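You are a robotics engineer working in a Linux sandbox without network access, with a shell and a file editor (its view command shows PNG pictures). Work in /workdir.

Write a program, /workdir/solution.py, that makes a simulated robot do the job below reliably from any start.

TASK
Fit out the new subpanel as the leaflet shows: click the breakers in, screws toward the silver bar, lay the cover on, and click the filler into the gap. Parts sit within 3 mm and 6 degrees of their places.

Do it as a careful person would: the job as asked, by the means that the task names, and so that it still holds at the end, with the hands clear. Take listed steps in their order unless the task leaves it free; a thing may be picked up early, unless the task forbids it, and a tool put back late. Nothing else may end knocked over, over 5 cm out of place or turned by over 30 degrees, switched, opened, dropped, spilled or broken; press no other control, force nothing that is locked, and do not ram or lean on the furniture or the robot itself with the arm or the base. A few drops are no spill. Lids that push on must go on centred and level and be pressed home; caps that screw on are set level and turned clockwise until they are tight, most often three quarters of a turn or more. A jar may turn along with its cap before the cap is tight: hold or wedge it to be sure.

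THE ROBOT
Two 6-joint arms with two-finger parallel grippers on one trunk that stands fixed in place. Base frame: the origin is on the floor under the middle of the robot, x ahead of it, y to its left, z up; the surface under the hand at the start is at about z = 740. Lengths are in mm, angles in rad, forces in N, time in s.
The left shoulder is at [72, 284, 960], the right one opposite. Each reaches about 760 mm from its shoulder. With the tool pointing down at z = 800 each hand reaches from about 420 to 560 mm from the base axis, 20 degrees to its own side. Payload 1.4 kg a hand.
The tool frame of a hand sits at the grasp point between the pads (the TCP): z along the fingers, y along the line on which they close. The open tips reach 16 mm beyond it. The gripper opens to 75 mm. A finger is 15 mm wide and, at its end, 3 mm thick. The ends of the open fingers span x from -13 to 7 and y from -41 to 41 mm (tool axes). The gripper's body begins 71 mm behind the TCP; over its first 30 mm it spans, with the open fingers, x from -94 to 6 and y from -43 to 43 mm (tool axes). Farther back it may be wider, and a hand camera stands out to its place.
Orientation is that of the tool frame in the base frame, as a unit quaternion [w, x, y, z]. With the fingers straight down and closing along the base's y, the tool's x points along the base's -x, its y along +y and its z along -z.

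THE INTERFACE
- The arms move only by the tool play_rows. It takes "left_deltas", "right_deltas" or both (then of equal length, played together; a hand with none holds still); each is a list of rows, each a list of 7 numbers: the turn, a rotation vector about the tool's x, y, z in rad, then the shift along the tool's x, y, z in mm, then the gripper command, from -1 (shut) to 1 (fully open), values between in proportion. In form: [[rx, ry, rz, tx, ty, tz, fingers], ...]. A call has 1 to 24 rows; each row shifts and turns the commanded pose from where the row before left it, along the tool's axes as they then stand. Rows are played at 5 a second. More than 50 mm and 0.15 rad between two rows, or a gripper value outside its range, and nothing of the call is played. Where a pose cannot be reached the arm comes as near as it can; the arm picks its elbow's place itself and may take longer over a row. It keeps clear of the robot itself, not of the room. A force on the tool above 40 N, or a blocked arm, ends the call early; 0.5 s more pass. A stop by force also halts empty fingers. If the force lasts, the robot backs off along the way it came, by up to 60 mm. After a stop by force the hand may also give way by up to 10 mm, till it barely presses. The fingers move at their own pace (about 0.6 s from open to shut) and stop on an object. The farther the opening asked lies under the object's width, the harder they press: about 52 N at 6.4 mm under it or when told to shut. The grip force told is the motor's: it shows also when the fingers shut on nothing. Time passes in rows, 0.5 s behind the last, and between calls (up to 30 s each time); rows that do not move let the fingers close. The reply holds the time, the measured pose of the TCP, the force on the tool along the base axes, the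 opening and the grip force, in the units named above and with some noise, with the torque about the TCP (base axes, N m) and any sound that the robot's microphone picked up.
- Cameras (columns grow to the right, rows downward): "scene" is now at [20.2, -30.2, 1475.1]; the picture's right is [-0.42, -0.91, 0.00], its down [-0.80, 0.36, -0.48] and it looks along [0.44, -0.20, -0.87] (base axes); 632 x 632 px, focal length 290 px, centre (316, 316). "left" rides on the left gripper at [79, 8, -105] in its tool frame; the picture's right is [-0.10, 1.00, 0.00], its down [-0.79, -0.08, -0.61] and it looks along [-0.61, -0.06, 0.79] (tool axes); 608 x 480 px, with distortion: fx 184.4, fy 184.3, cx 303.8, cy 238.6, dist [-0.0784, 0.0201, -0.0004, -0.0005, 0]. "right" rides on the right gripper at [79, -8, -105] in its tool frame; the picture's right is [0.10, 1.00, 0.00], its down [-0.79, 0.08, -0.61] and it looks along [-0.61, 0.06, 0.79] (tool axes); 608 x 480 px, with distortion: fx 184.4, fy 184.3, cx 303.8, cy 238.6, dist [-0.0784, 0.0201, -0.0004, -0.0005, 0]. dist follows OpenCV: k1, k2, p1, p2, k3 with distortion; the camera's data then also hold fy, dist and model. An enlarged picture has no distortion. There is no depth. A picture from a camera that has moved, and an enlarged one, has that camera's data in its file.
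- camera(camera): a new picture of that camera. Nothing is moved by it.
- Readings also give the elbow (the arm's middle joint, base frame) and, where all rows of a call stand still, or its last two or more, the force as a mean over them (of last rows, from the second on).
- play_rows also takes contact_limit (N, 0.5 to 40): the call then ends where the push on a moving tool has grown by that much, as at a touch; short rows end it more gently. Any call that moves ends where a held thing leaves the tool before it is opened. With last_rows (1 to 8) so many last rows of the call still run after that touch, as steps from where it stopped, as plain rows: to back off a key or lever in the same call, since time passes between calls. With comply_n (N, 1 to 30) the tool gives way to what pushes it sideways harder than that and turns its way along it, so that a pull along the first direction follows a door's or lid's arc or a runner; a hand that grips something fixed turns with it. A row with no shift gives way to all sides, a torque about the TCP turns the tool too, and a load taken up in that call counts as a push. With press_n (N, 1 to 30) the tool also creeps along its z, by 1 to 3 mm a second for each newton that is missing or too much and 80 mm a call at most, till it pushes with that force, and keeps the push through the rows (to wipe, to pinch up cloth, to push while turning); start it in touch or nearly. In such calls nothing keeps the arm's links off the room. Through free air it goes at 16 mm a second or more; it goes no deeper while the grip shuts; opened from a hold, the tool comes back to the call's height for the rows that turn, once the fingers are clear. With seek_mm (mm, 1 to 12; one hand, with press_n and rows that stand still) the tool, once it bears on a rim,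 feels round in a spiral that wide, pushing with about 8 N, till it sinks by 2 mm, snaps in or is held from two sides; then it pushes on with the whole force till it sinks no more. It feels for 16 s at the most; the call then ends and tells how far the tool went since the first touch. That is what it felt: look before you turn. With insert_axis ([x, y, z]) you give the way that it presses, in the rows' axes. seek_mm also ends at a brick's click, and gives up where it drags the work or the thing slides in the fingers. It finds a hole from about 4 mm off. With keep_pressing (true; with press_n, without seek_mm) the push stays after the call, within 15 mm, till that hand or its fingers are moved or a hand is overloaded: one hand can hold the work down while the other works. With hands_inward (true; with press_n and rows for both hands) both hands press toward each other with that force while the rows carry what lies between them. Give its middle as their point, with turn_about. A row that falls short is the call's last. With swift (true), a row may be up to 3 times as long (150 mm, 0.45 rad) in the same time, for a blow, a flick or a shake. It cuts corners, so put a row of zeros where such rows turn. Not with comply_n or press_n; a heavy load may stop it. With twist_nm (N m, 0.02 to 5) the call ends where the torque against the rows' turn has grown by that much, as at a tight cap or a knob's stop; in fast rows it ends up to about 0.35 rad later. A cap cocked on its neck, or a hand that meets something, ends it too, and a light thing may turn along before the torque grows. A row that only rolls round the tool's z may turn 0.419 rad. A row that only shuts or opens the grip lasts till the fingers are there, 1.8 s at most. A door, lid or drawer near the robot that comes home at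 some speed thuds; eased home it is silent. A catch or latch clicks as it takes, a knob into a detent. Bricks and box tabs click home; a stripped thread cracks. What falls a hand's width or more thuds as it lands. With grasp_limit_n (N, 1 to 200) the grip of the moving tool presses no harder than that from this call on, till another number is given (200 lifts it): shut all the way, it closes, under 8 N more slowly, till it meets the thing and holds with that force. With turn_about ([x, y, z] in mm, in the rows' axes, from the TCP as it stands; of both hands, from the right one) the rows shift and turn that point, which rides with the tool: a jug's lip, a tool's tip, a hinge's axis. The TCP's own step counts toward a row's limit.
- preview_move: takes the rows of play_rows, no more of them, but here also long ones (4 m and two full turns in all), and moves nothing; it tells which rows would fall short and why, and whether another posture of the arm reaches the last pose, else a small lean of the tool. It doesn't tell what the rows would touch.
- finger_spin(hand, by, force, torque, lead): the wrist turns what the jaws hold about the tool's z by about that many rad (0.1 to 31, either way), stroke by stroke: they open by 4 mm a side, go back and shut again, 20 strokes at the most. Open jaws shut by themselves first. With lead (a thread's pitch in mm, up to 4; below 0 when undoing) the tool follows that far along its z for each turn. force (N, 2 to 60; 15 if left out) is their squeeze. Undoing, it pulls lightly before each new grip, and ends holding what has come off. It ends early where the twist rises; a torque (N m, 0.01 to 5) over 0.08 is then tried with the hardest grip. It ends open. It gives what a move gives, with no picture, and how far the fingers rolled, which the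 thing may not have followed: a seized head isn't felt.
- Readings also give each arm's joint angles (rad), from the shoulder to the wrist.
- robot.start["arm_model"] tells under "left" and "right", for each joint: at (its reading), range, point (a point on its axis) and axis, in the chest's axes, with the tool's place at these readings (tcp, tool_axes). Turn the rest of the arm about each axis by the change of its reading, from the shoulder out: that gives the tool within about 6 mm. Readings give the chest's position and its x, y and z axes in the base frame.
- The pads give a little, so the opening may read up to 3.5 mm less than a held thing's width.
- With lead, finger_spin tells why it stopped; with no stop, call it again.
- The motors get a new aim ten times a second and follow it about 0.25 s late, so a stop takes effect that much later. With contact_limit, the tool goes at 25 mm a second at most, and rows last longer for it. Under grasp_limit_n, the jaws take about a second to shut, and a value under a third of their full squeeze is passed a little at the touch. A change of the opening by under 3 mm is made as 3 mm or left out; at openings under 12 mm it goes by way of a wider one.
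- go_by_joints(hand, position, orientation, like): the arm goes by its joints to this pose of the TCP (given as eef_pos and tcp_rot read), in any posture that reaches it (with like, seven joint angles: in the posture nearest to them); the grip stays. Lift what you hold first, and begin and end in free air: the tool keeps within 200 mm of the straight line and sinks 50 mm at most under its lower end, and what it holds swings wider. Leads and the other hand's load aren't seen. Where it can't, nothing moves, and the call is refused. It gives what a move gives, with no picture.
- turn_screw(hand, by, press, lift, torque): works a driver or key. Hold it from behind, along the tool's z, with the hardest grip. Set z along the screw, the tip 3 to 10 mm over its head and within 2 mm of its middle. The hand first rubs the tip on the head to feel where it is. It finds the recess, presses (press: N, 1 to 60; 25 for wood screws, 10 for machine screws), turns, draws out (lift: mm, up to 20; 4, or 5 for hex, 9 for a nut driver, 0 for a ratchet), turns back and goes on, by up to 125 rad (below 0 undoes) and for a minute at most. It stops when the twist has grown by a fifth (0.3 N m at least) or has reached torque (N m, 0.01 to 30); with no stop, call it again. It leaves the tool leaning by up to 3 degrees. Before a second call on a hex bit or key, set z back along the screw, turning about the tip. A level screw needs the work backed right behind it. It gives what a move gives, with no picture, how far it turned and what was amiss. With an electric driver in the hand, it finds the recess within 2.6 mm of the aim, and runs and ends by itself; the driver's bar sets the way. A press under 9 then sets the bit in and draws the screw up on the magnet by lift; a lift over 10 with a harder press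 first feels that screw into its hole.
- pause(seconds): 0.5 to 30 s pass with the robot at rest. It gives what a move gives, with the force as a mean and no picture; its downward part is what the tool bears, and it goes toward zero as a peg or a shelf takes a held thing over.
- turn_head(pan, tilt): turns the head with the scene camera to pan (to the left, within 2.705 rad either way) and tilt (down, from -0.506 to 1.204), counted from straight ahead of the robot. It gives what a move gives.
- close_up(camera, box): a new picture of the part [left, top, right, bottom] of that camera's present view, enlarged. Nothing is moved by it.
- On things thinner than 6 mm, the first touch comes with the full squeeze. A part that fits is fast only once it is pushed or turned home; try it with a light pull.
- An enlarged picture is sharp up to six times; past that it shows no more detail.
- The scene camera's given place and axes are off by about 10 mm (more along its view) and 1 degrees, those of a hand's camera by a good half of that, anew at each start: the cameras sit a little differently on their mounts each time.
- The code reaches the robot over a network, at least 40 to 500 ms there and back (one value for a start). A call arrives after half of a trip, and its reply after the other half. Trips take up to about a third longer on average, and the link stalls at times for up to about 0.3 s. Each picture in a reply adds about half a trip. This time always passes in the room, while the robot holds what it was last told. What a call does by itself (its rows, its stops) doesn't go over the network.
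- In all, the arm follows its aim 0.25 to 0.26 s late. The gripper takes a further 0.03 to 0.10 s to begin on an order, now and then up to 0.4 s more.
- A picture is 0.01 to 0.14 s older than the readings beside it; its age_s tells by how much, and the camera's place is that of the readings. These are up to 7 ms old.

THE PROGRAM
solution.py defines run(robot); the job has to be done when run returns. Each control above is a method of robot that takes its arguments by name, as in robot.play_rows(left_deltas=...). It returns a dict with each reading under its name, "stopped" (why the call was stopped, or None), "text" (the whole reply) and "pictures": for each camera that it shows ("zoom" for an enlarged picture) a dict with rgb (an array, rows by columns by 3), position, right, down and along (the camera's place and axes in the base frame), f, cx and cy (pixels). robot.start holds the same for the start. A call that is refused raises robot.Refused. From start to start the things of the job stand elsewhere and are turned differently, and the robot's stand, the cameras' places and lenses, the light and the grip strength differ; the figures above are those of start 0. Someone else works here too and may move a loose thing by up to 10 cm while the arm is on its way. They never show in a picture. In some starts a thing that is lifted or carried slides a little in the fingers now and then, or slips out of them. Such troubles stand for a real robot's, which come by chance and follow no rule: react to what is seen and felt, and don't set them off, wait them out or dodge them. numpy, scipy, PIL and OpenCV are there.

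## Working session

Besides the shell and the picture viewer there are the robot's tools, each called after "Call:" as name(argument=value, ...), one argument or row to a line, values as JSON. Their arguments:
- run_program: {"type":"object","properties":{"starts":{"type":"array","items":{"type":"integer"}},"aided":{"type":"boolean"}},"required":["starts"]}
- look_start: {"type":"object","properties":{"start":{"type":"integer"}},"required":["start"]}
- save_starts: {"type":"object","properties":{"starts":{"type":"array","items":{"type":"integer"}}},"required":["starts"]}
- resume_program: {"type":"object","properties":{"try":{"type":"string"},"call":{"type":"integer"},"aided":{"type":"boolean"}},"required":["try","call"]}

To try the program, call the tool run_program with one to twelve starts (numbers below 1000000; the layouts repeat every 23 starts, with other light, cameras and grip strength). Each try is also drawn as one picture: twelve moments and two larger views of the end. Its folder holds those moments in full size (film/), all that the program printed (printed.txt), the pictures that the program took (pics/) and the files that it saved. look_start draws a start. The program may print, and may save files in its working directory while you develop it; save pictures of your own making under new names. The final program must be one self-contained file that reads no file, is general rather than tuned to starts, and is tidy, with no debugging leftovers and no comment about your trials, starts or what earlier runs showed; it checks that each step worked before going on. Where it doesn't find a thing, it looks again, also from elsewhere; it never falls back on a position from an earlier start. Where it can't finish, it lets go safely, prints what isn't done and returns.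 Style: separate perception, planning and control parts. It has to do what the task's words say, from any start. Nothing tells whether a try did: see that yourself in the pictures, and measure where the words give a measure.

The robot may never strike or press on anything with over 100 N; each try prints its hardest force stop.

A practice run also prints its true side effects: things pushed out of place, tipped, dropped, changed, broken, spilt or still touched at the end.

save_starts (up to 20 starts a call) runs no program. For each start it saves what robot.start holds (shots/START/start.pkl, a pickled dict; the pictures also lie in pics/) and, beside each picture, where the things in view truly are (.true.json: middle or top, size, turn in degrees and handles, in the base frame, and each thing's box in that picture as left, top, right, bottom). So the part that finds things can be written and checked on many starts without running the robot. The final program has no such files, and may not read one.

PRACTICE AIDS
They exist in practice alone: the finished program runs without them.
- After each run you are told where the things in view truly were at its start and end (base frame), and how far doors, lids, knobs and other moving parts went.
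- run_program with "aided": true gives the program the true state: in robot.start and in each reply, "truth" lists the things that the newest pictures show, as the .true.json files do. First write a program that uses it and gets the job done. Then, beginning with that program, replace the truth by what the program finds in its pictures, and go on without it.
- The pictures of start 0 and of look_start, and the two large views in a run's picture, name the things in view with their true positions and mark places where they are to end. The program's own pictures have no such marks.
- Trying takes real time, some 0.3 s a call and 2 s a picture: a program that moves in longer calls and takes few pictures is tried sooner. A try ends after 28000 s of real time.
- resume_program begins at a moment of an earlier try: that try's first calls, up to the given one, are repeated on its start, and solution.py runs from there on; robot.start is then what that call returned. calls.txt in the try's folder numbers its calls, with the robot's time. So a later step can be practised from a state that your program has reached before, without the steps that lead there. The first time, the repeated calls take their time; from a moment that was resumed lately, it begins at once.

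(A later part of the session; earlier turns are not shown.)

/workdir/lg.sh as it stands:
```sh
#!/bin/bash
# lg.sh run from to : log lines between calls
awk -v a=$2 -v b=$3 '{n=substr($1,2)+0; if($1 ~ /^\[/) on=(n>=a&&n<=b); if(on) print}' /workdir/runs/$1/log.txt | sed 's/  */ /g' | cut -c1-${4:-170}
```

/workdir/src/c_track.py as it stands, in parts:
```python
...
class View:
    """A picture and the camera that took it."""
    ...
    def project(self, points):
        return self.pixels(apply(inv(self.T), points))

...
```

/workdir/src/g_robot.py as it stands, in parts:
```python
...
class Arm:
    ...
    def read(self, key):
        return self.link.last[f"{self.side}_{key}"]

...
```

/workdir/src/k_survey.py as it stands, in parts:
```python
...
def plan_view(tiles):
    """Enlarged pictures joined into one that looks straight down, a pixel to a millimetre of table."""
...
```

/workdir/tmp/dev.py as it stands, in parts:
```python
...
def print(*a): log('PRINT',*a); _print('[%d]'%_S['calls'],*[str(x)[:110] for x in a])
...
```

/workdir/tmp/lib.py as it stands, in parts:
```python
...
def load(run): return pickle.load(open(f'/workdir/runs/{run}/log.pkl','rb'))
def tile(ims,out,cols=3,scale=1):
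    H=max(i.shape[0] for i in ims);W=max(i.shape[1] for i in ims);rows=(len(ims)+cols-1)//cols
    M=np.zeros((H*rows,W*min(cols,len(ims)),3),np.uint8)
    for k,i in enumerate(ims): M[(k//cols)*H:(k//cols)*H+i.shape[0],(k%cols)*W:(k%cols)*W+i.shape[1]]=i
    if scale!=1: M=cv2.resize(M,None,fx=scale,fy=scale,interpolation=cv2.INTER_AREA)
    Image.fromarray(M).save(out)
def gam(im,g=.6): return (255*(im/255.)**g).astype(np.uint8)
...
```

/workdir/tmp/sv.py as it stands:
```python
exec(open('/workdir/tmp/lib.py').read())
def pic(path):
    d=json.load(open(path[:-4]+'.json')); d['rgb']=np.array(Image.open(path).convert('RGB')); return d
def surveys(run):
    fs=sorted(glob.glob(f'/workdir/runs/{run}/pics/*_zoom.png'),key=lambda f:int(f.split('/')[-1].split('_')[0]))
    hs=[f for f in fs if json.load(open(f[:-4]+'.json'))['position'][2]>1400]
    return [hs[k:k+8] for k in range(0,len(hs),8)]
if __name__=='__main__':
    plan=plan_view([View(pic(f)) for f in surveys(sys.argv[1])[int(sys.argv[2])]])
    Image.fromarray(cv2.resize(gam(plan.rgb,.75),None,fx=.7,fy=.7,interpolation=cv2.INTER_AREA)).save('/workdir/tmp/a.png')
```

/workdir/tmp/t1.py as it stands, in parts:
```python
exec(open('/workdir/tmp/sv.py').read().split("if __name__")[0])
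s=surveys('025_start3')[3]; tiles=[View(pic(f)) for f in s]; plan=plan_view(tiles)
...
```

```bash
cd /workdir && cat src/d_parts.py src/e2_colour.py src/f_belief.py && sed -n 1,85p src/g_robot.py
```

```text
# ======================================================================================
# The parts of the job, each in its own frame (z up from its base)
# ======================================================================================

TABLE = 740.0
PITCH = 25.4
SLOT_FLOOR, SLOT_LINE = 17.0, 15.0
LEAFLET = {1.5: "double", 3: "twenty", 4: "fifteen", 5: "ground fault", 6: "twenty",
           8: "fifteen", 9: "fifteen", 10: "twenty"}
GAP_SLOT = 7
UPRIGHT, ON_SIDE, ON_END, UPSIDE_DOWN = np.eye(3), rot_y(90), rot_x(90), rot_x(180)


def sym(half):
    return (-half, half)


def slot_x(number):
    return (number - 5.5) * PITCH


def resting(shape, R, spot=(0, 0)):
    """The pose in which a shape, turned by R, rests on the table with its middle over a spot."""
    middle, lowest = R @ shape.middle, (shape.corners @ R.T)[:, 2].min()
    return pose(R, [spot[0] - middle[0], spot[1] - middle[1], TABLE - lowest])


def levelled(shape, T):
    """The pose flat on the table that T is close to, or None."""
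    up = np.round(T[2, :3])
    if np.abs(up).sum() != 1:
        return None
    level = resting(shape, T[:3, :3] @ rot(np.cross(up, T[2, :3])), apply(T, shape.middle))
    return level if gap(T, level)[1] < 4 and abs((apply(T, shape.middle) - apply(level, shape.middle))[2]) < 12 else None


def panel_shape():
    """x runs from slot 1 to slot 10, y from the silver bar to the copper bar."""
    X, Y, H, wall = 152.9, 100.3, 69.0, 1.5
    blocks = [Block(sym(X), (-Y, wall - Y), (0, H)), Block(sym(X), (Y - wall, Y), (0, H)),
              Block((-X, wall - X), sym(Y), (0, H)), Block((X - wall, X), sym(Y), (0, H)),
              Block(sym(X), sym(Y), (0, 2), trust=0),
              Block(sym(132), (-28, 56), (2, SLOT_FLOOR), trust=0),
              Block(sym(131), (-30, -25.9), (2, 27), trust=0), Block(sym(131), (55.8, 60), (2, 27), trust=0),
              Block(sym(100.2), (-76.1, -64.1), (2, 15.2), trust=0.7)]
    blocks += [Block((x - 10.9, x + 10.9), (62.3, 85.9), (2, 27.2), trust=0.7) for x in (-40, 40)]
    marks = patch(sym(125.2), (32.8, 51.1), SLOT_FLOOR + 0.1, tint=(3, 1, 0))
    for number in range(1, 11):
        x = slot_x(number)
        marks += patch((x - 10.8, x + 10.8), (-14.1, 16), SLOT_FLOOR + 0.1, tint=(1, 1, 1))
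        blocks.append(Block((x - 0.5, x + 0.5), (34.7, 49.2), (SLOT_FLOOR, 28.8), trust=0.6))
    return Shape(blocks, marks, 5.0)


def breaker_shape(half):
    """x across the poles, y from the screw end to the notched end."""
    blocks = [Block(sym(half), sym(38), (0, 52), bevel=(0.2, 1.2, 0.2)),
              Block(sym(half), sym(21), (52, 64), bevel=(0.4, 1.2, 0.2)),
              Block(sym(half - 6), (-7.4, 1.4), (64, 75), bevel=0.4)]
    marks = []
    for x in ([0] if half < 20 else sym(PITCH / 2)):
        marks += patch((x - 4.5, x + 4.5), -38.05, (29, 39), side=-1)
    return Shape(blocks, marks, 3.0)


def cover_shape():
    """Laid out like the panel beneath it."""
    X, near, far, wall, plate, top = 131.4, -8.9, 39.4, 1.5, 9.5, 21.3
    blocks = [Block(sym(157), (-105, near + wall), (0, plate)), Block(sym(157), (far - wall, 105), (0, plate)),
              Block((-157, wall - X), sym(105), (0, plate)), Block((X - wall, 157), sym(105), (0, plate)),
              Block(sym(X), (near, near + wall), (plate, top)), Block(sym(X), (far - wall, far), (plate, top)),
              Block((-X, wall - X), (near, far), (plate, top)), Block((X - wall, X), (near, far), (plate, top))]
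    return Shape(blocks, patch(sym(86), (-89, -27), plate + 0.1, tint=(1, 0.6, -1.5), trust=1.5), 5.0)


def filler_shape():
    return Shape([Block(sym(12.4), sym(20.9), (0, 10), bevel=(1, 1, 0), trust=0.6), Block(sym(12.4), sym(25), (10, 11.7)),
                  Block(sym(6), sym(12.8), (11.7, 19.7), bevel=0.3, trust=0.5)], spacing=2.0)


def leaflet_shape():
    """The sheet lies in the plane z = 0, with its stand behind it."""
    return Shape([Block(sym(212), (0, 300), (-100, 0), trust=0)], patch(sym(212), (0, 300), 0.1, tint=(1, 1, 1)), 6.0)


def finger_outline(opening):
    """The fingers' outline as the hand's own camera sees it, in the tool frame."""
    line = np.array([(-45.6, 2.13, -34.76), (-16.27, 0.15, -2.26), (-5.81, -0.08, 8.32), (-1.94, -0.08, 11.88),
                     (7.59, 0.04, 12.31), (7.96, 2.83, 13.19), (8.03, 7.83, -14.9), (8.3, 14.47, -31.33),
                     (7.74, 20.87, -45.55)]) + [0, opening / 2, 0]
    facing = np.array([0.6, 0, -0.8])
    marks = [(a * flip, b * flip, facing, 1.0, np.zeros(3))
             for flip in ([1, 1, 1], [1, -1, 1]) for a, b in zip(line, line[1:])]
    return Shape([Block(sym(1), sym(1), (500, 501), trust=0)], marks, 1.5)
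# ======================================================================================
# Perception: colours
# ======================================================================================

# Redness and greenness of the toggle against the body, and the body's brightness against the table.
COLOURS = {"twenty": (0.9, -0.3, -0.1), "fifteen": (-0.6, 0.0, -0.7),
           "ground fault": (0.0, 0.0, 0.4), "double": (-0.1, 0.45, -0.75)}


def body_tones(view, shape, T, solids):
    """The tone of a part's first block, and that of the table round it."""
    pixels = face_pixels(view, shape, T, shape.blocks[0].skin(4, 2), solids)
    radius = 0.7 * np.linalg.norm(np.ptp(shape.corners, axis=0))
    ring = np.array([rot_z(a) @ [radius, 0, 0] for a in range(0, 360, 12)]) + [*apply(T, shape.middle)[:2], TABLE]
    ground = np.median(view.sample(view.tone, view.project(ring)), 0)
    return (np.median(view.sample(view.tone, pixels), 0) if len(pixels) else ground), ground


def read_toggle(view, shape, T, solids):
    """The toggle's tone, and how much (-1 to 1) its place speaks for T against T reversed."""
    poses, toggle = [T, T @ HALF_TURN], shape.blocks[2]
    shared, own = [], []
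    for mine, other in (poses, poses[::-1]):
        pixels = face_pixels(view, shape, mine, toggle.skin(1.2, 0.8), solids)
        outline = cv2.convexHull(view.project(apply(other, toggle.corners())).astype(np.float32))
        both = np.array([cv2.pointPolygonTest(outline, p.tolist(), False) > 0 for p in pixels], bool)
        if min(both.sum(), (~both).sum()) < 3:
            return None, 0.0
        tones = view.sample(view.tone, pixels)
        shared.append(tones[both])
        own.append(tones[~both])
    tone = np.median(np.concatenate(shared), 0)
    as_is, reverse = (np.linalg.norm((t - tone) @ (np.eye(3) - 0.25), axis=1).mean() for t in own)
    return tone, (reverse - as_is) / (reverse + as_is + 0.15)


def colour_misfits(view, shape, T, solids):
    """How badly a breaker's colours suit each kind."""
    body, ground = body_tones(view, shape, T, solids)
    toggle = read_toggle(view, shape, T, solids)[0]
    red, green, blue = np.full(3, np.nan) if toggle is None else toggle - body
    seen = np.array([red - blue, green - (red + blue) / 2, np.mean(body - ground)])
    return {kind: np.nansum(np.log1p(((seen - expected) / [0.3, 0.2, 0.25]) ** 2)) for kind, expected in COLOURS.items()}
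# ======================================================================================
# Perception: what is believed about the places of things and the errors of the readings
# ======================================================================================

class Belief:
    """One Gaussian over all unknowns; each owner keeps the indices of its own."""

    def __init__(self):
        self.mean, self.cov = np.zeros(0), np.zeros((0, 0))

    def add(self, spreads, mean=0.0):
        part = np.arange(len(spreads)) + len(self.mean)
        self.mean, self.cov = np.pad(self.mean, (0, len(part))), np.pad(self.cov, (0, len(part)))
        self.fade(part, 0.0, spreads)
        self.mean[part] = mean
        return part

    def fade(self, part, keep, spreads):
        """Keep only a share of what was known about some unknowns."""
        self.mean[part] *= keep
        self.cov[part] *= keep
        self.cov[:, part] *= keep
        self.cov[part, part] += (1 - keep ** 2) * np.square(spreads)

    def relation(self, sensor, thing, noise):
        """How the thing's pose as seen by the sensor depends on the unknowns, and its freedom."""
        H = np.zeros((6, len(self.mean)))
        H[:, sensor.part] = -sensor.errors(thing.middle)
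        H[:, thing.part] = np.eye(6)
        return H, np.linalg.cholesky(H @ self.cov @ H.T + np.diag(np.square(noise))).T

    def absorb(self, H, spread, step, information):
        """Take in a fit that was made with the freedom that relation gave."""
        gain = self.cov @ H.T @ np.linalg.inv(spread)
        self.mean += gain @ step
        self.cov -= gain @ (np.eye(6) - np.linalg.inv(information)) @ gain.T


class Thing:
    """Something that rests level on the table, or else lies astray in any pose. Its place is unknown until it is put."""

    def __init__(self, belief, kind, shape):
        self.belief, self.kind, self.shape = belief, kind, shape
        self.part, self.anchor, self.lost_near, self.astray = belief.add(np.zeros(6)), None, None, False

    def spreads(self, shift, turn):
        return np.repeat([shift, np.radians(turn)], 3) * (1 if self.astray else np.array([1, 1, 0, 0, 0, 1]))

    def put(self, T, shift=20.0, turn=8.0, astray=False):
        self.anchor, self.astray = T, astray
        self.belief.fade(self.part, 0.0, self.spreads(shift, turn))

    def lose(self, near=None):
        self.anchor, self.lost_near = None, self.lost_near if near is None else near

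    def loosen(self, shift, turn):
        self.belief.cov[self.part, self.part] += self.spreads(shift, turn) ** 2

    @property
    def T(self):
        return nudged(self.anchor, self.belief.mean[self.part], apply(self.anchor, self.shape.middle))

    @property
    def middle(self):
        return apply(self.T, self.shape.middle)

    @property
    def corners(self):
        return apply(self.T, self.shape.corners)

    def forget(self):
        """Drop what was learnt by reconsider and examine."""

    def reconsider(self, view, fit, solids):
        """Change over to a look-alike pose if that suits the pictures better. Gives whether it did."""
        return False

    def examine(self, view, solids):
        """Learn from a picture what its outline does not tell."""


def best_twin(view, shape, T, solids, level=True):
    """Of the turns that leave a breaker's body in place but not its nose, the one that fits best, and its score."""
    body, lowest = shape.blocks[0], lambda P: apply(P, shape.corners)[:, 2].min()
    turns = [rot_x(180)] + ([rot_y(90), rot_y(-90)] if body.half[0] > 20 else [])
    twins = [pose(R, body.middle - R @ body.middle) for R in turns]
    return max([(twin, fit_shape(view, shape, T @ twin, freedom(1, 1), (4, 3), solids).score) for twin in twins
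                if not level or lowest(T @ twin) > lowest(T) - 3], key=lambda entry: entry[1], default=(None, 0.0))


class Breaker(Thing):
    """Its colours tell its kind. Its two ends look alike but for the toggle, which sits nearer to the screw."""

    def __init__(self, belief, kind, shape):
        super().__init__(belief, kind, shape)
        self.forget()

    def forget(self):
        self.sure_of_nose, self.sure_of_ends, self.misfits = 0.02, 0.0, dict.fromkeys(COLOURS, 0.0)

    def reconsider(self, view, fit, solids):
        twin, score = best_twin(view, self.shape, fit.T, solids, not self.astray)
        self.sure_of_nose = min(self.sure_of_nose + fit.score - score, 0.4)
        if self.sure_of_nose >= 0:
            return False
        self.anchor = self.anchor @ twin
        self.forget()
        return True

    def examine(self, view, solids):
        self.sure_of_ends += read_toggle(view, self.shape, self.T, solids)[1]
        if self.sure_of_ends < 0:
            self.anchor, self.sure_of_ends = self.anchor @ HALF_TURN, -self.sure_of_ends
        if not self.astray:
            for kind, misfit in colour_misfits(view, self.shape, self.T, solids).items():
                self.misfits[kind] += misfit
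# ======================================================================================
# Control: the link to the robot and its arms
# ======================================================================================

class Setback(Exception):
    """A step went otherwise than planned, so the table has to be looked over again."""


class Link:
    """Makes the calls, keeps the newest readings and counts the catches heard to take and to let go."""

    def __init__(self, robot):
        self.robot, self.last, self.clicks = robot, dict(robot.start), 0

    def call(self, name, **arguments):
        try:
            reply = getattr(self.robot, name)(**arguments)
        except self.robot.Refused as refusal:
            raise Setback(f"{name} was refused: {refusal}") from None
        self.last.update(reply)
        heard = " ".join(line for line in reply["text"].splitlines() if line.startswith("heard"))
        self.clicks += heard.count("snap") - heard.count("pop")
        return reply

    def picture(self, camera, box=None):
        if box is None:
            return View(self.call("camera", camera=camera)["pictures"][camera])
        return View(self.call("close_up", camera=camera, box=[float(b) for b in box])["pictures"]["zoom"])


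class Head:
    """The scene camera, whose true place is learnt along with the rest."""

    def __init__(self, link, belief):
        self.link, self.belief = link, belief
        self.part = belief.add(np.r_[10, 10, 14, np.radians([1, 1, 1])])

    def tiles(self):
        self.link.call("turn_head", pan=-0.15, tilt=0.95)
        return [self.link.picture("scene", [left, top, left + 170, top + 170])
                for top in (178, 332) for left in (0, 154, 308, 462)]

    def close_up(self, points):
        whole = self.link.picture("scene")
        self.aim(whole)
        view = self.link.picture("scene", zoom_box(whole, apply(inv(whole.T), points), 1 / 6))
        self.aim(view)
        return view

    def aim(self, view):
        self.position = view.told[:3, 3]
        view.T = nudged(view.told, self.belief.mean[self.part], self.position)

    def errors(self, pivot):
        return transport(pivot - self.position)

    def screens(self, view, but):
        return NO_SOLIDS


class Arm:
    """One arm. Poses are true ones; the errors of its readings are learnt from its camera."""

    OFFSETS = np.radians([0.5, 0.5, 0.8, 2.2, 2.0, 2.0])
    SAG = np.radians([0, 0.5, 1.0, 4.0, 4.0, 0]) / 1000
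    BASE = np.array([10.0, 8.0, 4.0])
    LOCAL = np.r_[2.5, 2.5, 2.5, np.radians([0.7, 0.7, 0.7])]
    SOFTNESS = np.array([3.5, 3.3, 2.2, 30, 28, 80]) * 1e-6

    def __init__(self, link, belief, side):
        self.link, self.belief, self.side = link, belief, side
        self.kin = Kinematics(link.last["arm_model"][side], np.array(link.last["chest position"]))
        self.lens = View(link.last["pictures"][side])
        self.mount_told = self.mount = inv(self.reading()) @ self.lens.told
        self.part = belief.add(np.r_[self.OFFSETS, self.SAG, self.BASE, self.LOCAL],
                               np.r_[np.zeros(6), self.SAG, np.zeros(9)])
        self.last_seen = self.joints()
        self.opening, self.load, self.grasp, self.hold = OPEN, None, None, None

    def read(self, key):
        return self.link.last[f"{self.side}_{key}"]

    def reading(self):
        w, x, y, z = self.read("tcp_rot")
        return pose(Rotation.from_quat([x, y, z, w]).as_matrix(), self.read("eef_pos"))
```

```bash
cd /workdir && cat > tmp/df.py <<'E'
exec(open('/workdir/tmp/sv.py').read().split("if __name__")[0])
def heads(run):
    "surveys as (call number, 8 files)"
    fs=sorted(glob.glob(f'/workdir/runs/{run}/pics/*_zoom.png'),key=lambda f:int(f.split('/')[-1].split('_')[0]))
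    num=lambda f:int(f.split('/')[-1].split('_')[0])
    hs=[f for f in fs if json.load(open(f[:-4]+'.json'))['position'][2]>1400]
    out=[];k=0
    while k+8<=len(hs):
        if num(hs[k+7])-num(hs[k])==7: out.append((num(hs[k]),hs[k:k+8])); k+=8
        else: k+=1
    return out
if __name__=='__main__':
    ims=[]
    for run,a,b,c in (('031_start8',0,1,(370,-200)),('031_start8',4,5,(370,-200)),('031_start3',2,3,(480,-40)),('031_start5',0,1,(455,-227))):
        H=heads(run); print([h[0] for h in H])
        if run=='031_start3': a,b=3,4
        P=[plan_view([View(pic(f)) for f in H[k][1]]) for k in (a,b)]
        u,v=P[0].project(np.array([*c,760.])).astype(int); cut=lambda im:im[v-190:v+190,u-200:u+200]
        d=np.linalg.norm(P[0].tone-P[1].tone,axis=2); print(np.percentile(cut(d),[50,90]))
        ims+=[gam(cut(P[0].rgb),.7),gam(cut(P[1].rgb),.7),np.repeat(np.clip(cut(d)*400,0,255).astype(np.uint8)[...,None],3,2)]
    tile(ims,'tmp/a.png',3,.9)
E
python tmp/df.py
```

```text
[7, 271, 301, 426, 471, 490, 650, 726, 744, 762, 773, 785, 796, 807, 818, 829, 840, 851, 863, 874]
[0.16 0.44]
[7, 271, 301, 426, 471, 490, 650, 726, 744, 762, 773, 785, 796, 807, 818, 829, 840, 851, 863, 874]
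[0.03 0.12]
[6, 146, 259, 364, 500, 604, 686, 787, 957, 982, 1002, 1013, 1024, 1035, 1046, 1057, 1070, 1081, 1093]
[0.03 0.12]
[6, 369, 449, 531, 624, 779, 790, 825, 844, 863, 881, 905, 917, 928, 951, 962, 973, 984, 997, 1009]
[0.03 0.15]
```

View /workdir/tmp/a.png

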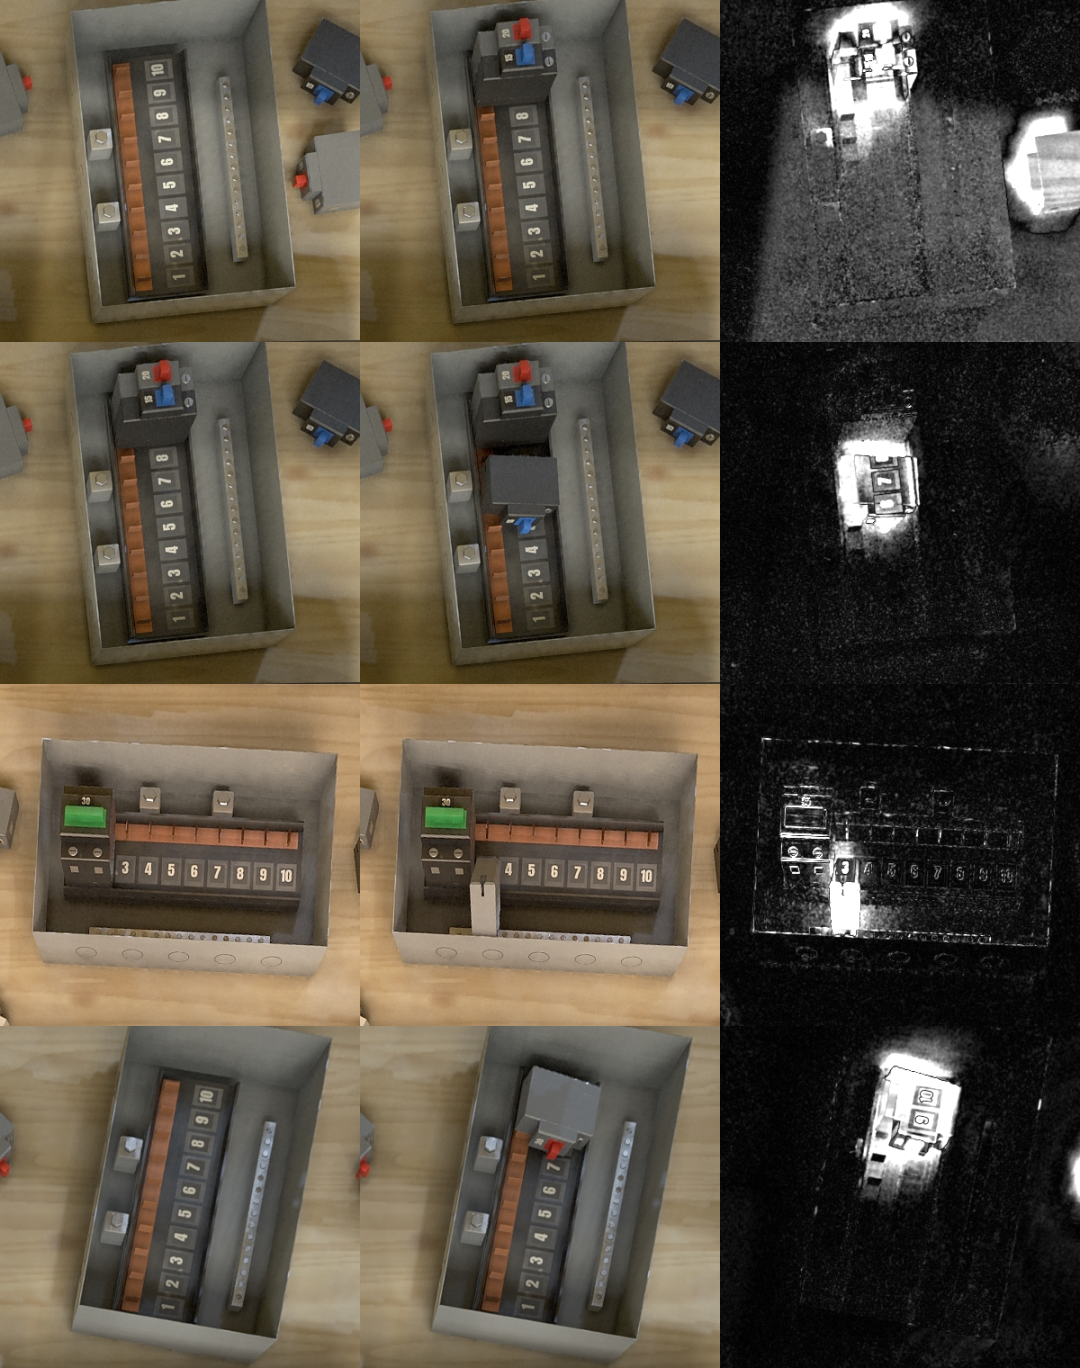

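```bash
cd /workdir && ./lg.sh 031_start8 232 250 200 | head -24; echo; ./lg.sh 031_start5 715 745 220 | head -50; echo; ./lg.sh 031_start3 537 565 260 | head -24; sed -n 85,230p src/g_robot.py
```

```text
[232 355] PRINT Setback: dropped fifteen
[245 365] look head leaflet #51 sc 0.81 least 0.81 merit 0.80 moved [ 0.1 -0.1 -0.1] 0.2deg 
[245 365] look head panel #51 sc 0.72 least 0.72 merit 0.71 moved [2.1 0.4 0.1] 0.3deg 
[245 365] look head cover #51 sc 0.70 least 0.70 merit 0.70 moved [ 0.1 0. -0.1] 0.2deg 
[245 365] look head filler #51 sc 0.74 least 0.74 merit 0.74 moved [-0. -0. -0.] 0.6deg 
[245 365] look head double #51 sc 0.88 least 0.88 merit 0.87 moved [ 0. -0. -0.1] 0.2deg sure 1.2 0.40 
[245 365] look head fifteen #51 sc 0.82 least 0.82 merit 0.82 moved [ 0.1 -0.1 -0.2] 0.2deg sure 1.1 0.40 
[245 365] look head ground fault #51 sc 0.80 least 0.80 merit 0.80 moved [-0.1 -0. 0.1] 0.1deg sure 0.1 0.40 
[245 365] look head twenty #51 sc 0.70 least 0.70 merit 0.70 moved [-0. -0. 0.1] 0.2deg sure 0.6 0.40 
[245 365] look head fifteen #51 sc 0.80 least 0.80 merit 0.80 moved [-0. -0. -0.1] 0.2deg sure 0.8 0.40 
[245 365] look head twenty #51 sc 0.67 least 0.67 merit 0.67 moved [-0. -0. 0.] 0.1deg sure 1.4 0.40 
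[245 365] look head fifteen #51 sc 0.82 least 0.82 merit 0.81 moved [-3.1 -0.4 0. ] 4.8deg sure 0.0 0.40 
[248 380] look right fifteen #52 sc 0.73 least 0.73 merit 0.71 moved [-1. -2. -3.5] 0.6deg sure 0.0 0.40 col t0.1 f2.2 g1.3 d2.3 
[248 380] survey [('lea', [814, -313]), ('pan', [369, -194]), ('cov', [740, 128]), ('fil', [558, -723]), ('dou', [503, 222]), ('fif', [451, -507]), ('gro', [468, 70]), ('twe', [604, -250]), ('fif', [4
[248 380] pick right fifteen H/231 [ 451.2 -507. 752.6]
[250 382] look right fifteen #53 sc 0.80 least 0.80 merit 0.80 moved [-1.5 -1.8 0.7] 0.2deg sure 1.4 0.40 col t6.7 f0.4 g4.7 d3.1 

[715 1369] inhand #190 sc 0.76 least 0.76 merit 0.75 moved [ 1.4 2.7 -0. ] 1.1deg off nominal [-2.1 0.2 2.5] [ 0. 1.1 -0.1] 
[715 1369] install right fifteen N-52/118
[717 1377] path end error 21.7 mm 4.1 deg right [ 484.8 -351.7 908.4] [ 541.6 -227.3 909.4] [ 554.3 -226.4 927. ] 8 [0.24, 0.34, 1.9, -0.03, 1.91, 0.2] []
[718 1380] path end error 23.0 mm 4.4 deg right [ 550.3 -227.4 952. ] [ 541.6 -227.3 909.4] [ 525.6 -229.6 893.1] 9 [0.24, 0.35, 1.93, 0.08, 1.89, 0.2] []
[720 1385] path end error 22.5 mm 3.6 deg right [ 513.8 -234. 1025.9] [ 541.6 -227.3 909.4] [ 555.4 -225.4 927. ] 5 [0.24, 0.34, 1.88, -0.01, 1.91, 0.19] []
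[720 1385] PRINT Setback: no free way for the right hand
[732 1393] look head leaflet #190 sc 0.84 least 0.84 merit 0.84 moved [ 0. -0.1 -0.1] 0.1deg 
[732 1393] look head panel #190 sc 0.67 least 0.67 merit 0.67 moved [-0. -0.1 0.3] 0.3deg 
[732 1393] look head cover #190 sc 0.69 least 0.69 merit 0.68 moved [ 0. -0.1 -0.2] 0.3deg 
[732 1393] look head filler #190 sc 0.78 least 0.78 merit 0.78 moved [ 0.1 -0.1 -0. ] 0.1deg 
[732 1393] look head double #190 sc 0.84 least 0.84 merit 0.84 moved [ 0. -0.1 -0.1] 0.1deg sure 0.7 0.40 
[732 1393] look head twenty #190 sc 0.58 least 0.58 merit 0.58 moved [-0. -0.1 -0.1] 0.2deg sure 1.2 0.40 
[732 1393] look head fifteen #190 sc 0.82 least 0.82 merit 0.82 moved [ 0. -0.2 -0.1] 0.3deg sure 2.2 0.40 
[732 1393] look head twenty #190 sc 0.84 least 0.53 merit 0.84 moved [-0. 0.3 0. ] 0.1deg sure 0.0 0.40 
[732 1393] look head twenty #190 sc 0.66 least 0.66 merit 0.66 moved [-0. -0.1 -0. ] 0.1deg sure 2.5 0.40 
[732 1393] look head ground fault #190 sc 0.72 least 0.68 merit 0.72 moved [-0. 0. 0.] 0.2deg sure 0.7 0.40 
[732 1393] look head fifteen #190 sc 0.62 least 0.49 merit 0.62 moved [-0.1 0.2 -0. ] 0.0deg sure 0.0 0.40 
[732 1393] PRINT Setback: the left hand gets no view of the table
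[743 1413] look head leaflet #190 sc 0.84 least 0.84 merit 0.84 moved [ 0. -0. -0.1] 0.1deg 
[743 1413] look head panel #190 sc 0.67 least 0.67 merit 0.67 moved [-0. 0. 0.3] 0.2deg 
[743 1413] look head cover #190 sc 0.69 least 0.69 merit 0.68 moved [ 0. 0. -0.1] 0.3deg 
[743 1413] look head filler #190 sc 0.79 least 0.79 merit 0.79 moved [-0. 0. -0.] 0.1deg 
[743 1413] look head double #190 sc 0.85 least 0.85 merit 0.84 moved [ 0. 0. -0.1] 0.1deg sure 0.8 0.40 
[743 1413] look head twenty #190 sc 0.58 least 0.58 merit 0.58 moved [-0. 0. -0.] 0.2deg sure 1.7 0.40 
[743 1413] look head fifteen #190 sc 0.82 least 0.82 merit 0.81 moved [ 0.1 -0. -0.1] 0.3deg sure 2.5 0.40 
[743 1413] look head twenty #190 sc 0.59 least 0.45 merit 0.59 moved [-0.5 -1.2 -0. ] 0.9deg sure 0.3 0.40 
[743 1413] look head twenty #190 sc 0.67 least 0.67 merit 0.67 moved [-0. -0. -0.] 0.1deg sure 2.9 0.40 
[743 1413] look head fifteen #190 sc 0.62 least 0.49 merit 0.62 moved [-0.2 0. 0. ] 0.2deg sure 0.0 0.40 
[743 1413] look head ground fault #190 sc 0.00 least 0.00 merit 0.00 moved [ 0. 0. -0.] 0.0deg sure 0.7 0.40 FAILED
[743 1413] look_for_fallen ground fault [520. 181.3 752.6]
[745 1413] hunt #191 42s 0.63 [503. 173. 778.] up[ 1. -0. 0.1] 0.60 [436. 233. 804.] up[0.5 0.8 0.4] 0.65 [444. 218. 802.] up[ 0.6 0.3 -0.7]

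[537 1125] inhand #195 sc 0.68 least 0.68 merit 0.67 moved [ 0.1 1.6 -1.9] 0.6deg off nominal [-2.4 -0.1 -0.8] [-0.2 -0.1 -0.6] 
[537 1125] set_down right [ 270. -302. 777.5] [0. 0. 1.]
[541 1139] inhand #196 sc 0.55 least 0.55 merit 0.55 moved [-0. -0.1 -0.1] 0.1deg off nominal [-2.3 -0.1 -0.9] [-0.1 -0.1 -0.7] 
[545 1143] ! right stopped in row 1 (right hand): the arm was blocked; the commanded pose is now the measured one [] [-1.5, -0.3, 1.8] 41.4
[545 1143] PRINT Setback: the right arm was held up
[547 1145] ! right stopped in row 3 (right hand): the arm was blocked; the commanded pose is now the measured one [] [-1.0, 0.8, 0.1] 41.4
[547 1145] PRINT Setback: the right arm was held up
[549 1148] ! right stopped in row 3 (right hand): the arm was blocked (forearm on something outside); the commanded pose is now the measured one [] [0.2, 0.1, -0.5] 41.4
[549 1148] PRINT Setback: the right arm was held up
[549 1148] STEP fit_breaker4 real 1248
[551 1150] ! right stopped in row 3 (right hand): the arm was blocked (forearm on something outside); the commanded pose is now the measured one [] [1.7, 0.6, -1.2] 41.4
[551 1150] PRINT Setback: the right arm was held up
[564 1162] look head leaflet #196 sc 0.84 least 0.84 merit 0.83 moved [ 0.1 0. -0.2] 0.3deg 
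[564 1162] look head panel #196 sc 0.77 least 0.77 merit 0.74 moved [ 8.7 -3.3 0.3] 2.7deg 
[564 1162] look head cover #196 sc 0.64 least 0.64 merit 0.64 moved [ 0.1 0.1 -0.3] 0.2deg 
[564 1162] look head filler #196 sc 0.81 least 0.81 merit 0.81 moved [-0.1 -0. -0. ] 0.1deg 
[564 1162] look head twenty #196 sc 0.76 least 0.76 merit 0.76 moved [-0. 0. 0.] 0.1deg sure 2.6 0.40 
[564 1162] look head fifteen #196 sc 0.86 least 0.86 merit 0.86 moved [ 0. -0. -0.1] 0.1deg sure 2.0 0.40 
[564 1162] look head ground fault #196 sc 0.87 least 0.87 merit 0.87 moved [-0. 0. -0.] 0.1deg sure 1.1 0.40 
[564 1162] look head fifteen #196 sc 0.85 least 0.85 merit 0.83 moved [ 5.5 -7.7 0. ] 0.1deg sure 2.5 0.40 
[564 1162] look head fifteen #196 sc 0.82 least 0.82 merit 0.82 moved [-0. -0. -0.] 0.1deg sure 1.4 0.40 
[564 1162] look head twenty #196 sc 0.68 least 0.68 merit 0.68 moved [ 0. -0. 0.1] 0.1deg sure 3.2 0.40 
[564 1162] survey [('lea', [844, -141]), ('pan', [486, -46]), ('cov', [798, 351]), ('fil', [437, -564]), ('twe', [538, 187]), ('fif', [539, -526]), ('gro', [318, 191]), ('fif', [397, -419]), ('fif', [482, -278]), ('twe', [473, 308])]
[564 1162] set_down right [ 270. -527. 777.5] [0. 0. 1.]
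        return pose(Rotation.from_quat([x, y, z, w]).as_matrix(), self.read("eef_pos"))

    def joints(self):
        return np.array(self.read("joint angles"))[Kinematics.JOINTS]

    def error_matrix(self, q, T):
        """The tool's twist for each unknown: joint offsets, sag, the arm's place and a local rest."""
        J = self.kin.jacobian(q)
        lever = -(transport(T[:3, :3] @ [-38, 0, -120]) @ J)[2]
        return np.hstack([J, J * lever, np.eye(6, 3), np.eye(6) * self.memory(q)])

    def memory(self, q):
        return np.exp(-np.linalg.norm(q - self.last_seen))

    def errors(self, pivot):
        T = self.reading()
        return transport(pivot - T[:3, 3]) @ self.error_matrix(self.joints(), T)

    def corrected(self, T, q):
        return nudged(T, self.error_matrix(q, T) @ self.belief.mean[self.part], T[:3, 3])

    def pose(self):
        return self.corrected(self.reading(), self.joints())

    def order_for(self, T):
        """The reading at which the tool is truly at T."""
        order = T
        for _ in range(3):
            order = T @ inv(self.corrected(order, self.kin.inverse(order[None])[0][0])) @ order
        return order

    def base_shift(self):
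        return self.belief.mean[self.part[12:15]]

    def solve(self, poses):
        """True joint angles, spare reach, spare turn and skeleton for a stack of poses."""
        q, reach, skeleton = self.kin.inverse(shifted(poses, -self.base_shift()))
        turn = np.minimum(self.kin.spare_turn(q), self.kin.spare_turn(q - self.belief.mean[self.part[:6]]))
        return q, reach, turn, skeleton + self.base_shift()

    def place(self, q):
        return shifted(self.kin.forward(q), self.base_shift())

    def snapshot(self, box=None):
        view = self.link.picture(self.side, box)
        q = self.joints()
        self.belief.fade(self.part[15:], self.memory(q), self.LOCAL)
        self.last_seen = q
        view.tool_told = view.told @ inv(self.mount_told)
        self.aim(view)
        return view

    def aim(self, view):
        """Put the newest picture's camera where it is now believed to be."""
        view.tool = self.corrected(view.tool_told, self.last_seen)
        view.T = view.tool @ self.mount

    def screens(self, view, but):
        """The solids of the hand and its load."""
        solids = moved_solids(hand_solids(self.read("finger_gap")), view.tool)
        if self.load is None or self.load is but:
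            return solids
        return np.concatenate([solids, moved_solids(self.load.shape.solids, view.tool @ self.hold, 1.0)])

    def grip_value(self):
        return float(np.clip(2 * self.opening / OPEN - 1, -1, 1))

    def rows(self, poses, step=40.0, turn=7.0):
        rows, A = [], self.reading()
        for T in poses:
            start, goal = A, self.order_for(T)
            distance, angle = gap(start, goal)
            count = max(1, int(np.ceil(max(distance / step, angle / turn))))
            for k in range(count):
                B = blend(start, goal, (k + 1) / count)
                move, A = inv(A) @ B, B
                rows.append([*rotvec(move[:3, :3]).tolist(), *move[:3, 3].tolist(), self.grip_value()])
        return rows

    def play(self, rows, **options):
        """Play rows. Gives whether they ended early at a touch."""
        while rows:
            stopped = self.link.call("play_rows", **{f"{self.side}_deltas": rows[:24]}, **options)["stopped"] or ""
            rows = rows[24:]
            if self.load is not None and ("left the tool" in stopped or self.read("finger_gap") < self.grasp.width - 5):
                lost, self.load, self.opening = self.load, None, self.grasp.opening
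                lost.lose(self.pose()[:3, 3])
                for _ in range(2):
                    self.link.call("play_rows", **{f"{self.side}_deltas": [[0.0] * 6 + [self.grip_value()]] * 3})
                raise Setback(f"the {lost.kind} slipped out of the fingers")
            if "as much as was asked" in stopped:
                return True
            if stopped:
                raise Setback(f"the {self.side} arm was held up")
        return False

    def still(self, count):
        self.play([[0.0] * 6 + [self.grip_value()]] * count)

    def follow(self, poses, step=40.0, turn=7.0, **options):
        return self.play(self.rows(poses, step, turn), **options)

    def shift(self, vector, step=12.0):
        self.follow([shifted(self.pose(), vector)], step)

    def settle(self, T, shift=0.6, turn=0.5, tries=3):
        for _ in range(tries):
            distance, angle = gap(self.pose(), T)
            if distance < shift and angle < turn:
                break
            self.follow([T], 12)

    def feel_down(self, T, near=6.0, beyond=0.0):
        """Go down to a pose, the last part in short steps, till the tool is held up. Gives the height left."""
        height = lambda: self.pose()[2, 3] - T[2, 3]
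        free = np.clip(self.read("force")[2], -2, 1)
        if height() > near + 4:
            self.follow([raised(T, near)], 5, contact_limit=22)
        for _ in range(30):
            if self.read("force")[2] > free + 7.5 or height() < 1 - beyond:
                break
            self.follow([raised(T, max(height() - 3.5, -beyond))])
        return height()

    def bear(self, force):
        """Change the command toward a push straight down through the load, and no other force or torque."""
        T, J = self.pose(), self.kin.jacobian(self.joints())
        lever = np.zeros(3) if self.load is None else T[:3, :3] @ apply(self.hold, self.load.shape.middle)
        wanted = force * np.r_[EZ, np.cross(lever, EZ)]
        felt = np.r_[self.read("force"), 1000 * np.array(self.read("wrist_torque"))]
        self.follow([nudged(T, 0.8 * J @ (self.SOFTNESS * (J.T @ (felt - wanted))), T[:3, 3])], 15, 3)

    def relax(self):
        """Take all push away, so that the tool does not spring when it lets go."""
        self.bear(0)
        for _ in range(4):
            self.bear(-1)
            if abs(self.read("force")[2] + 1) < 2:
                break

    def set_opening(self, opening):
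        self.opening = opening
        self.still(3)
```

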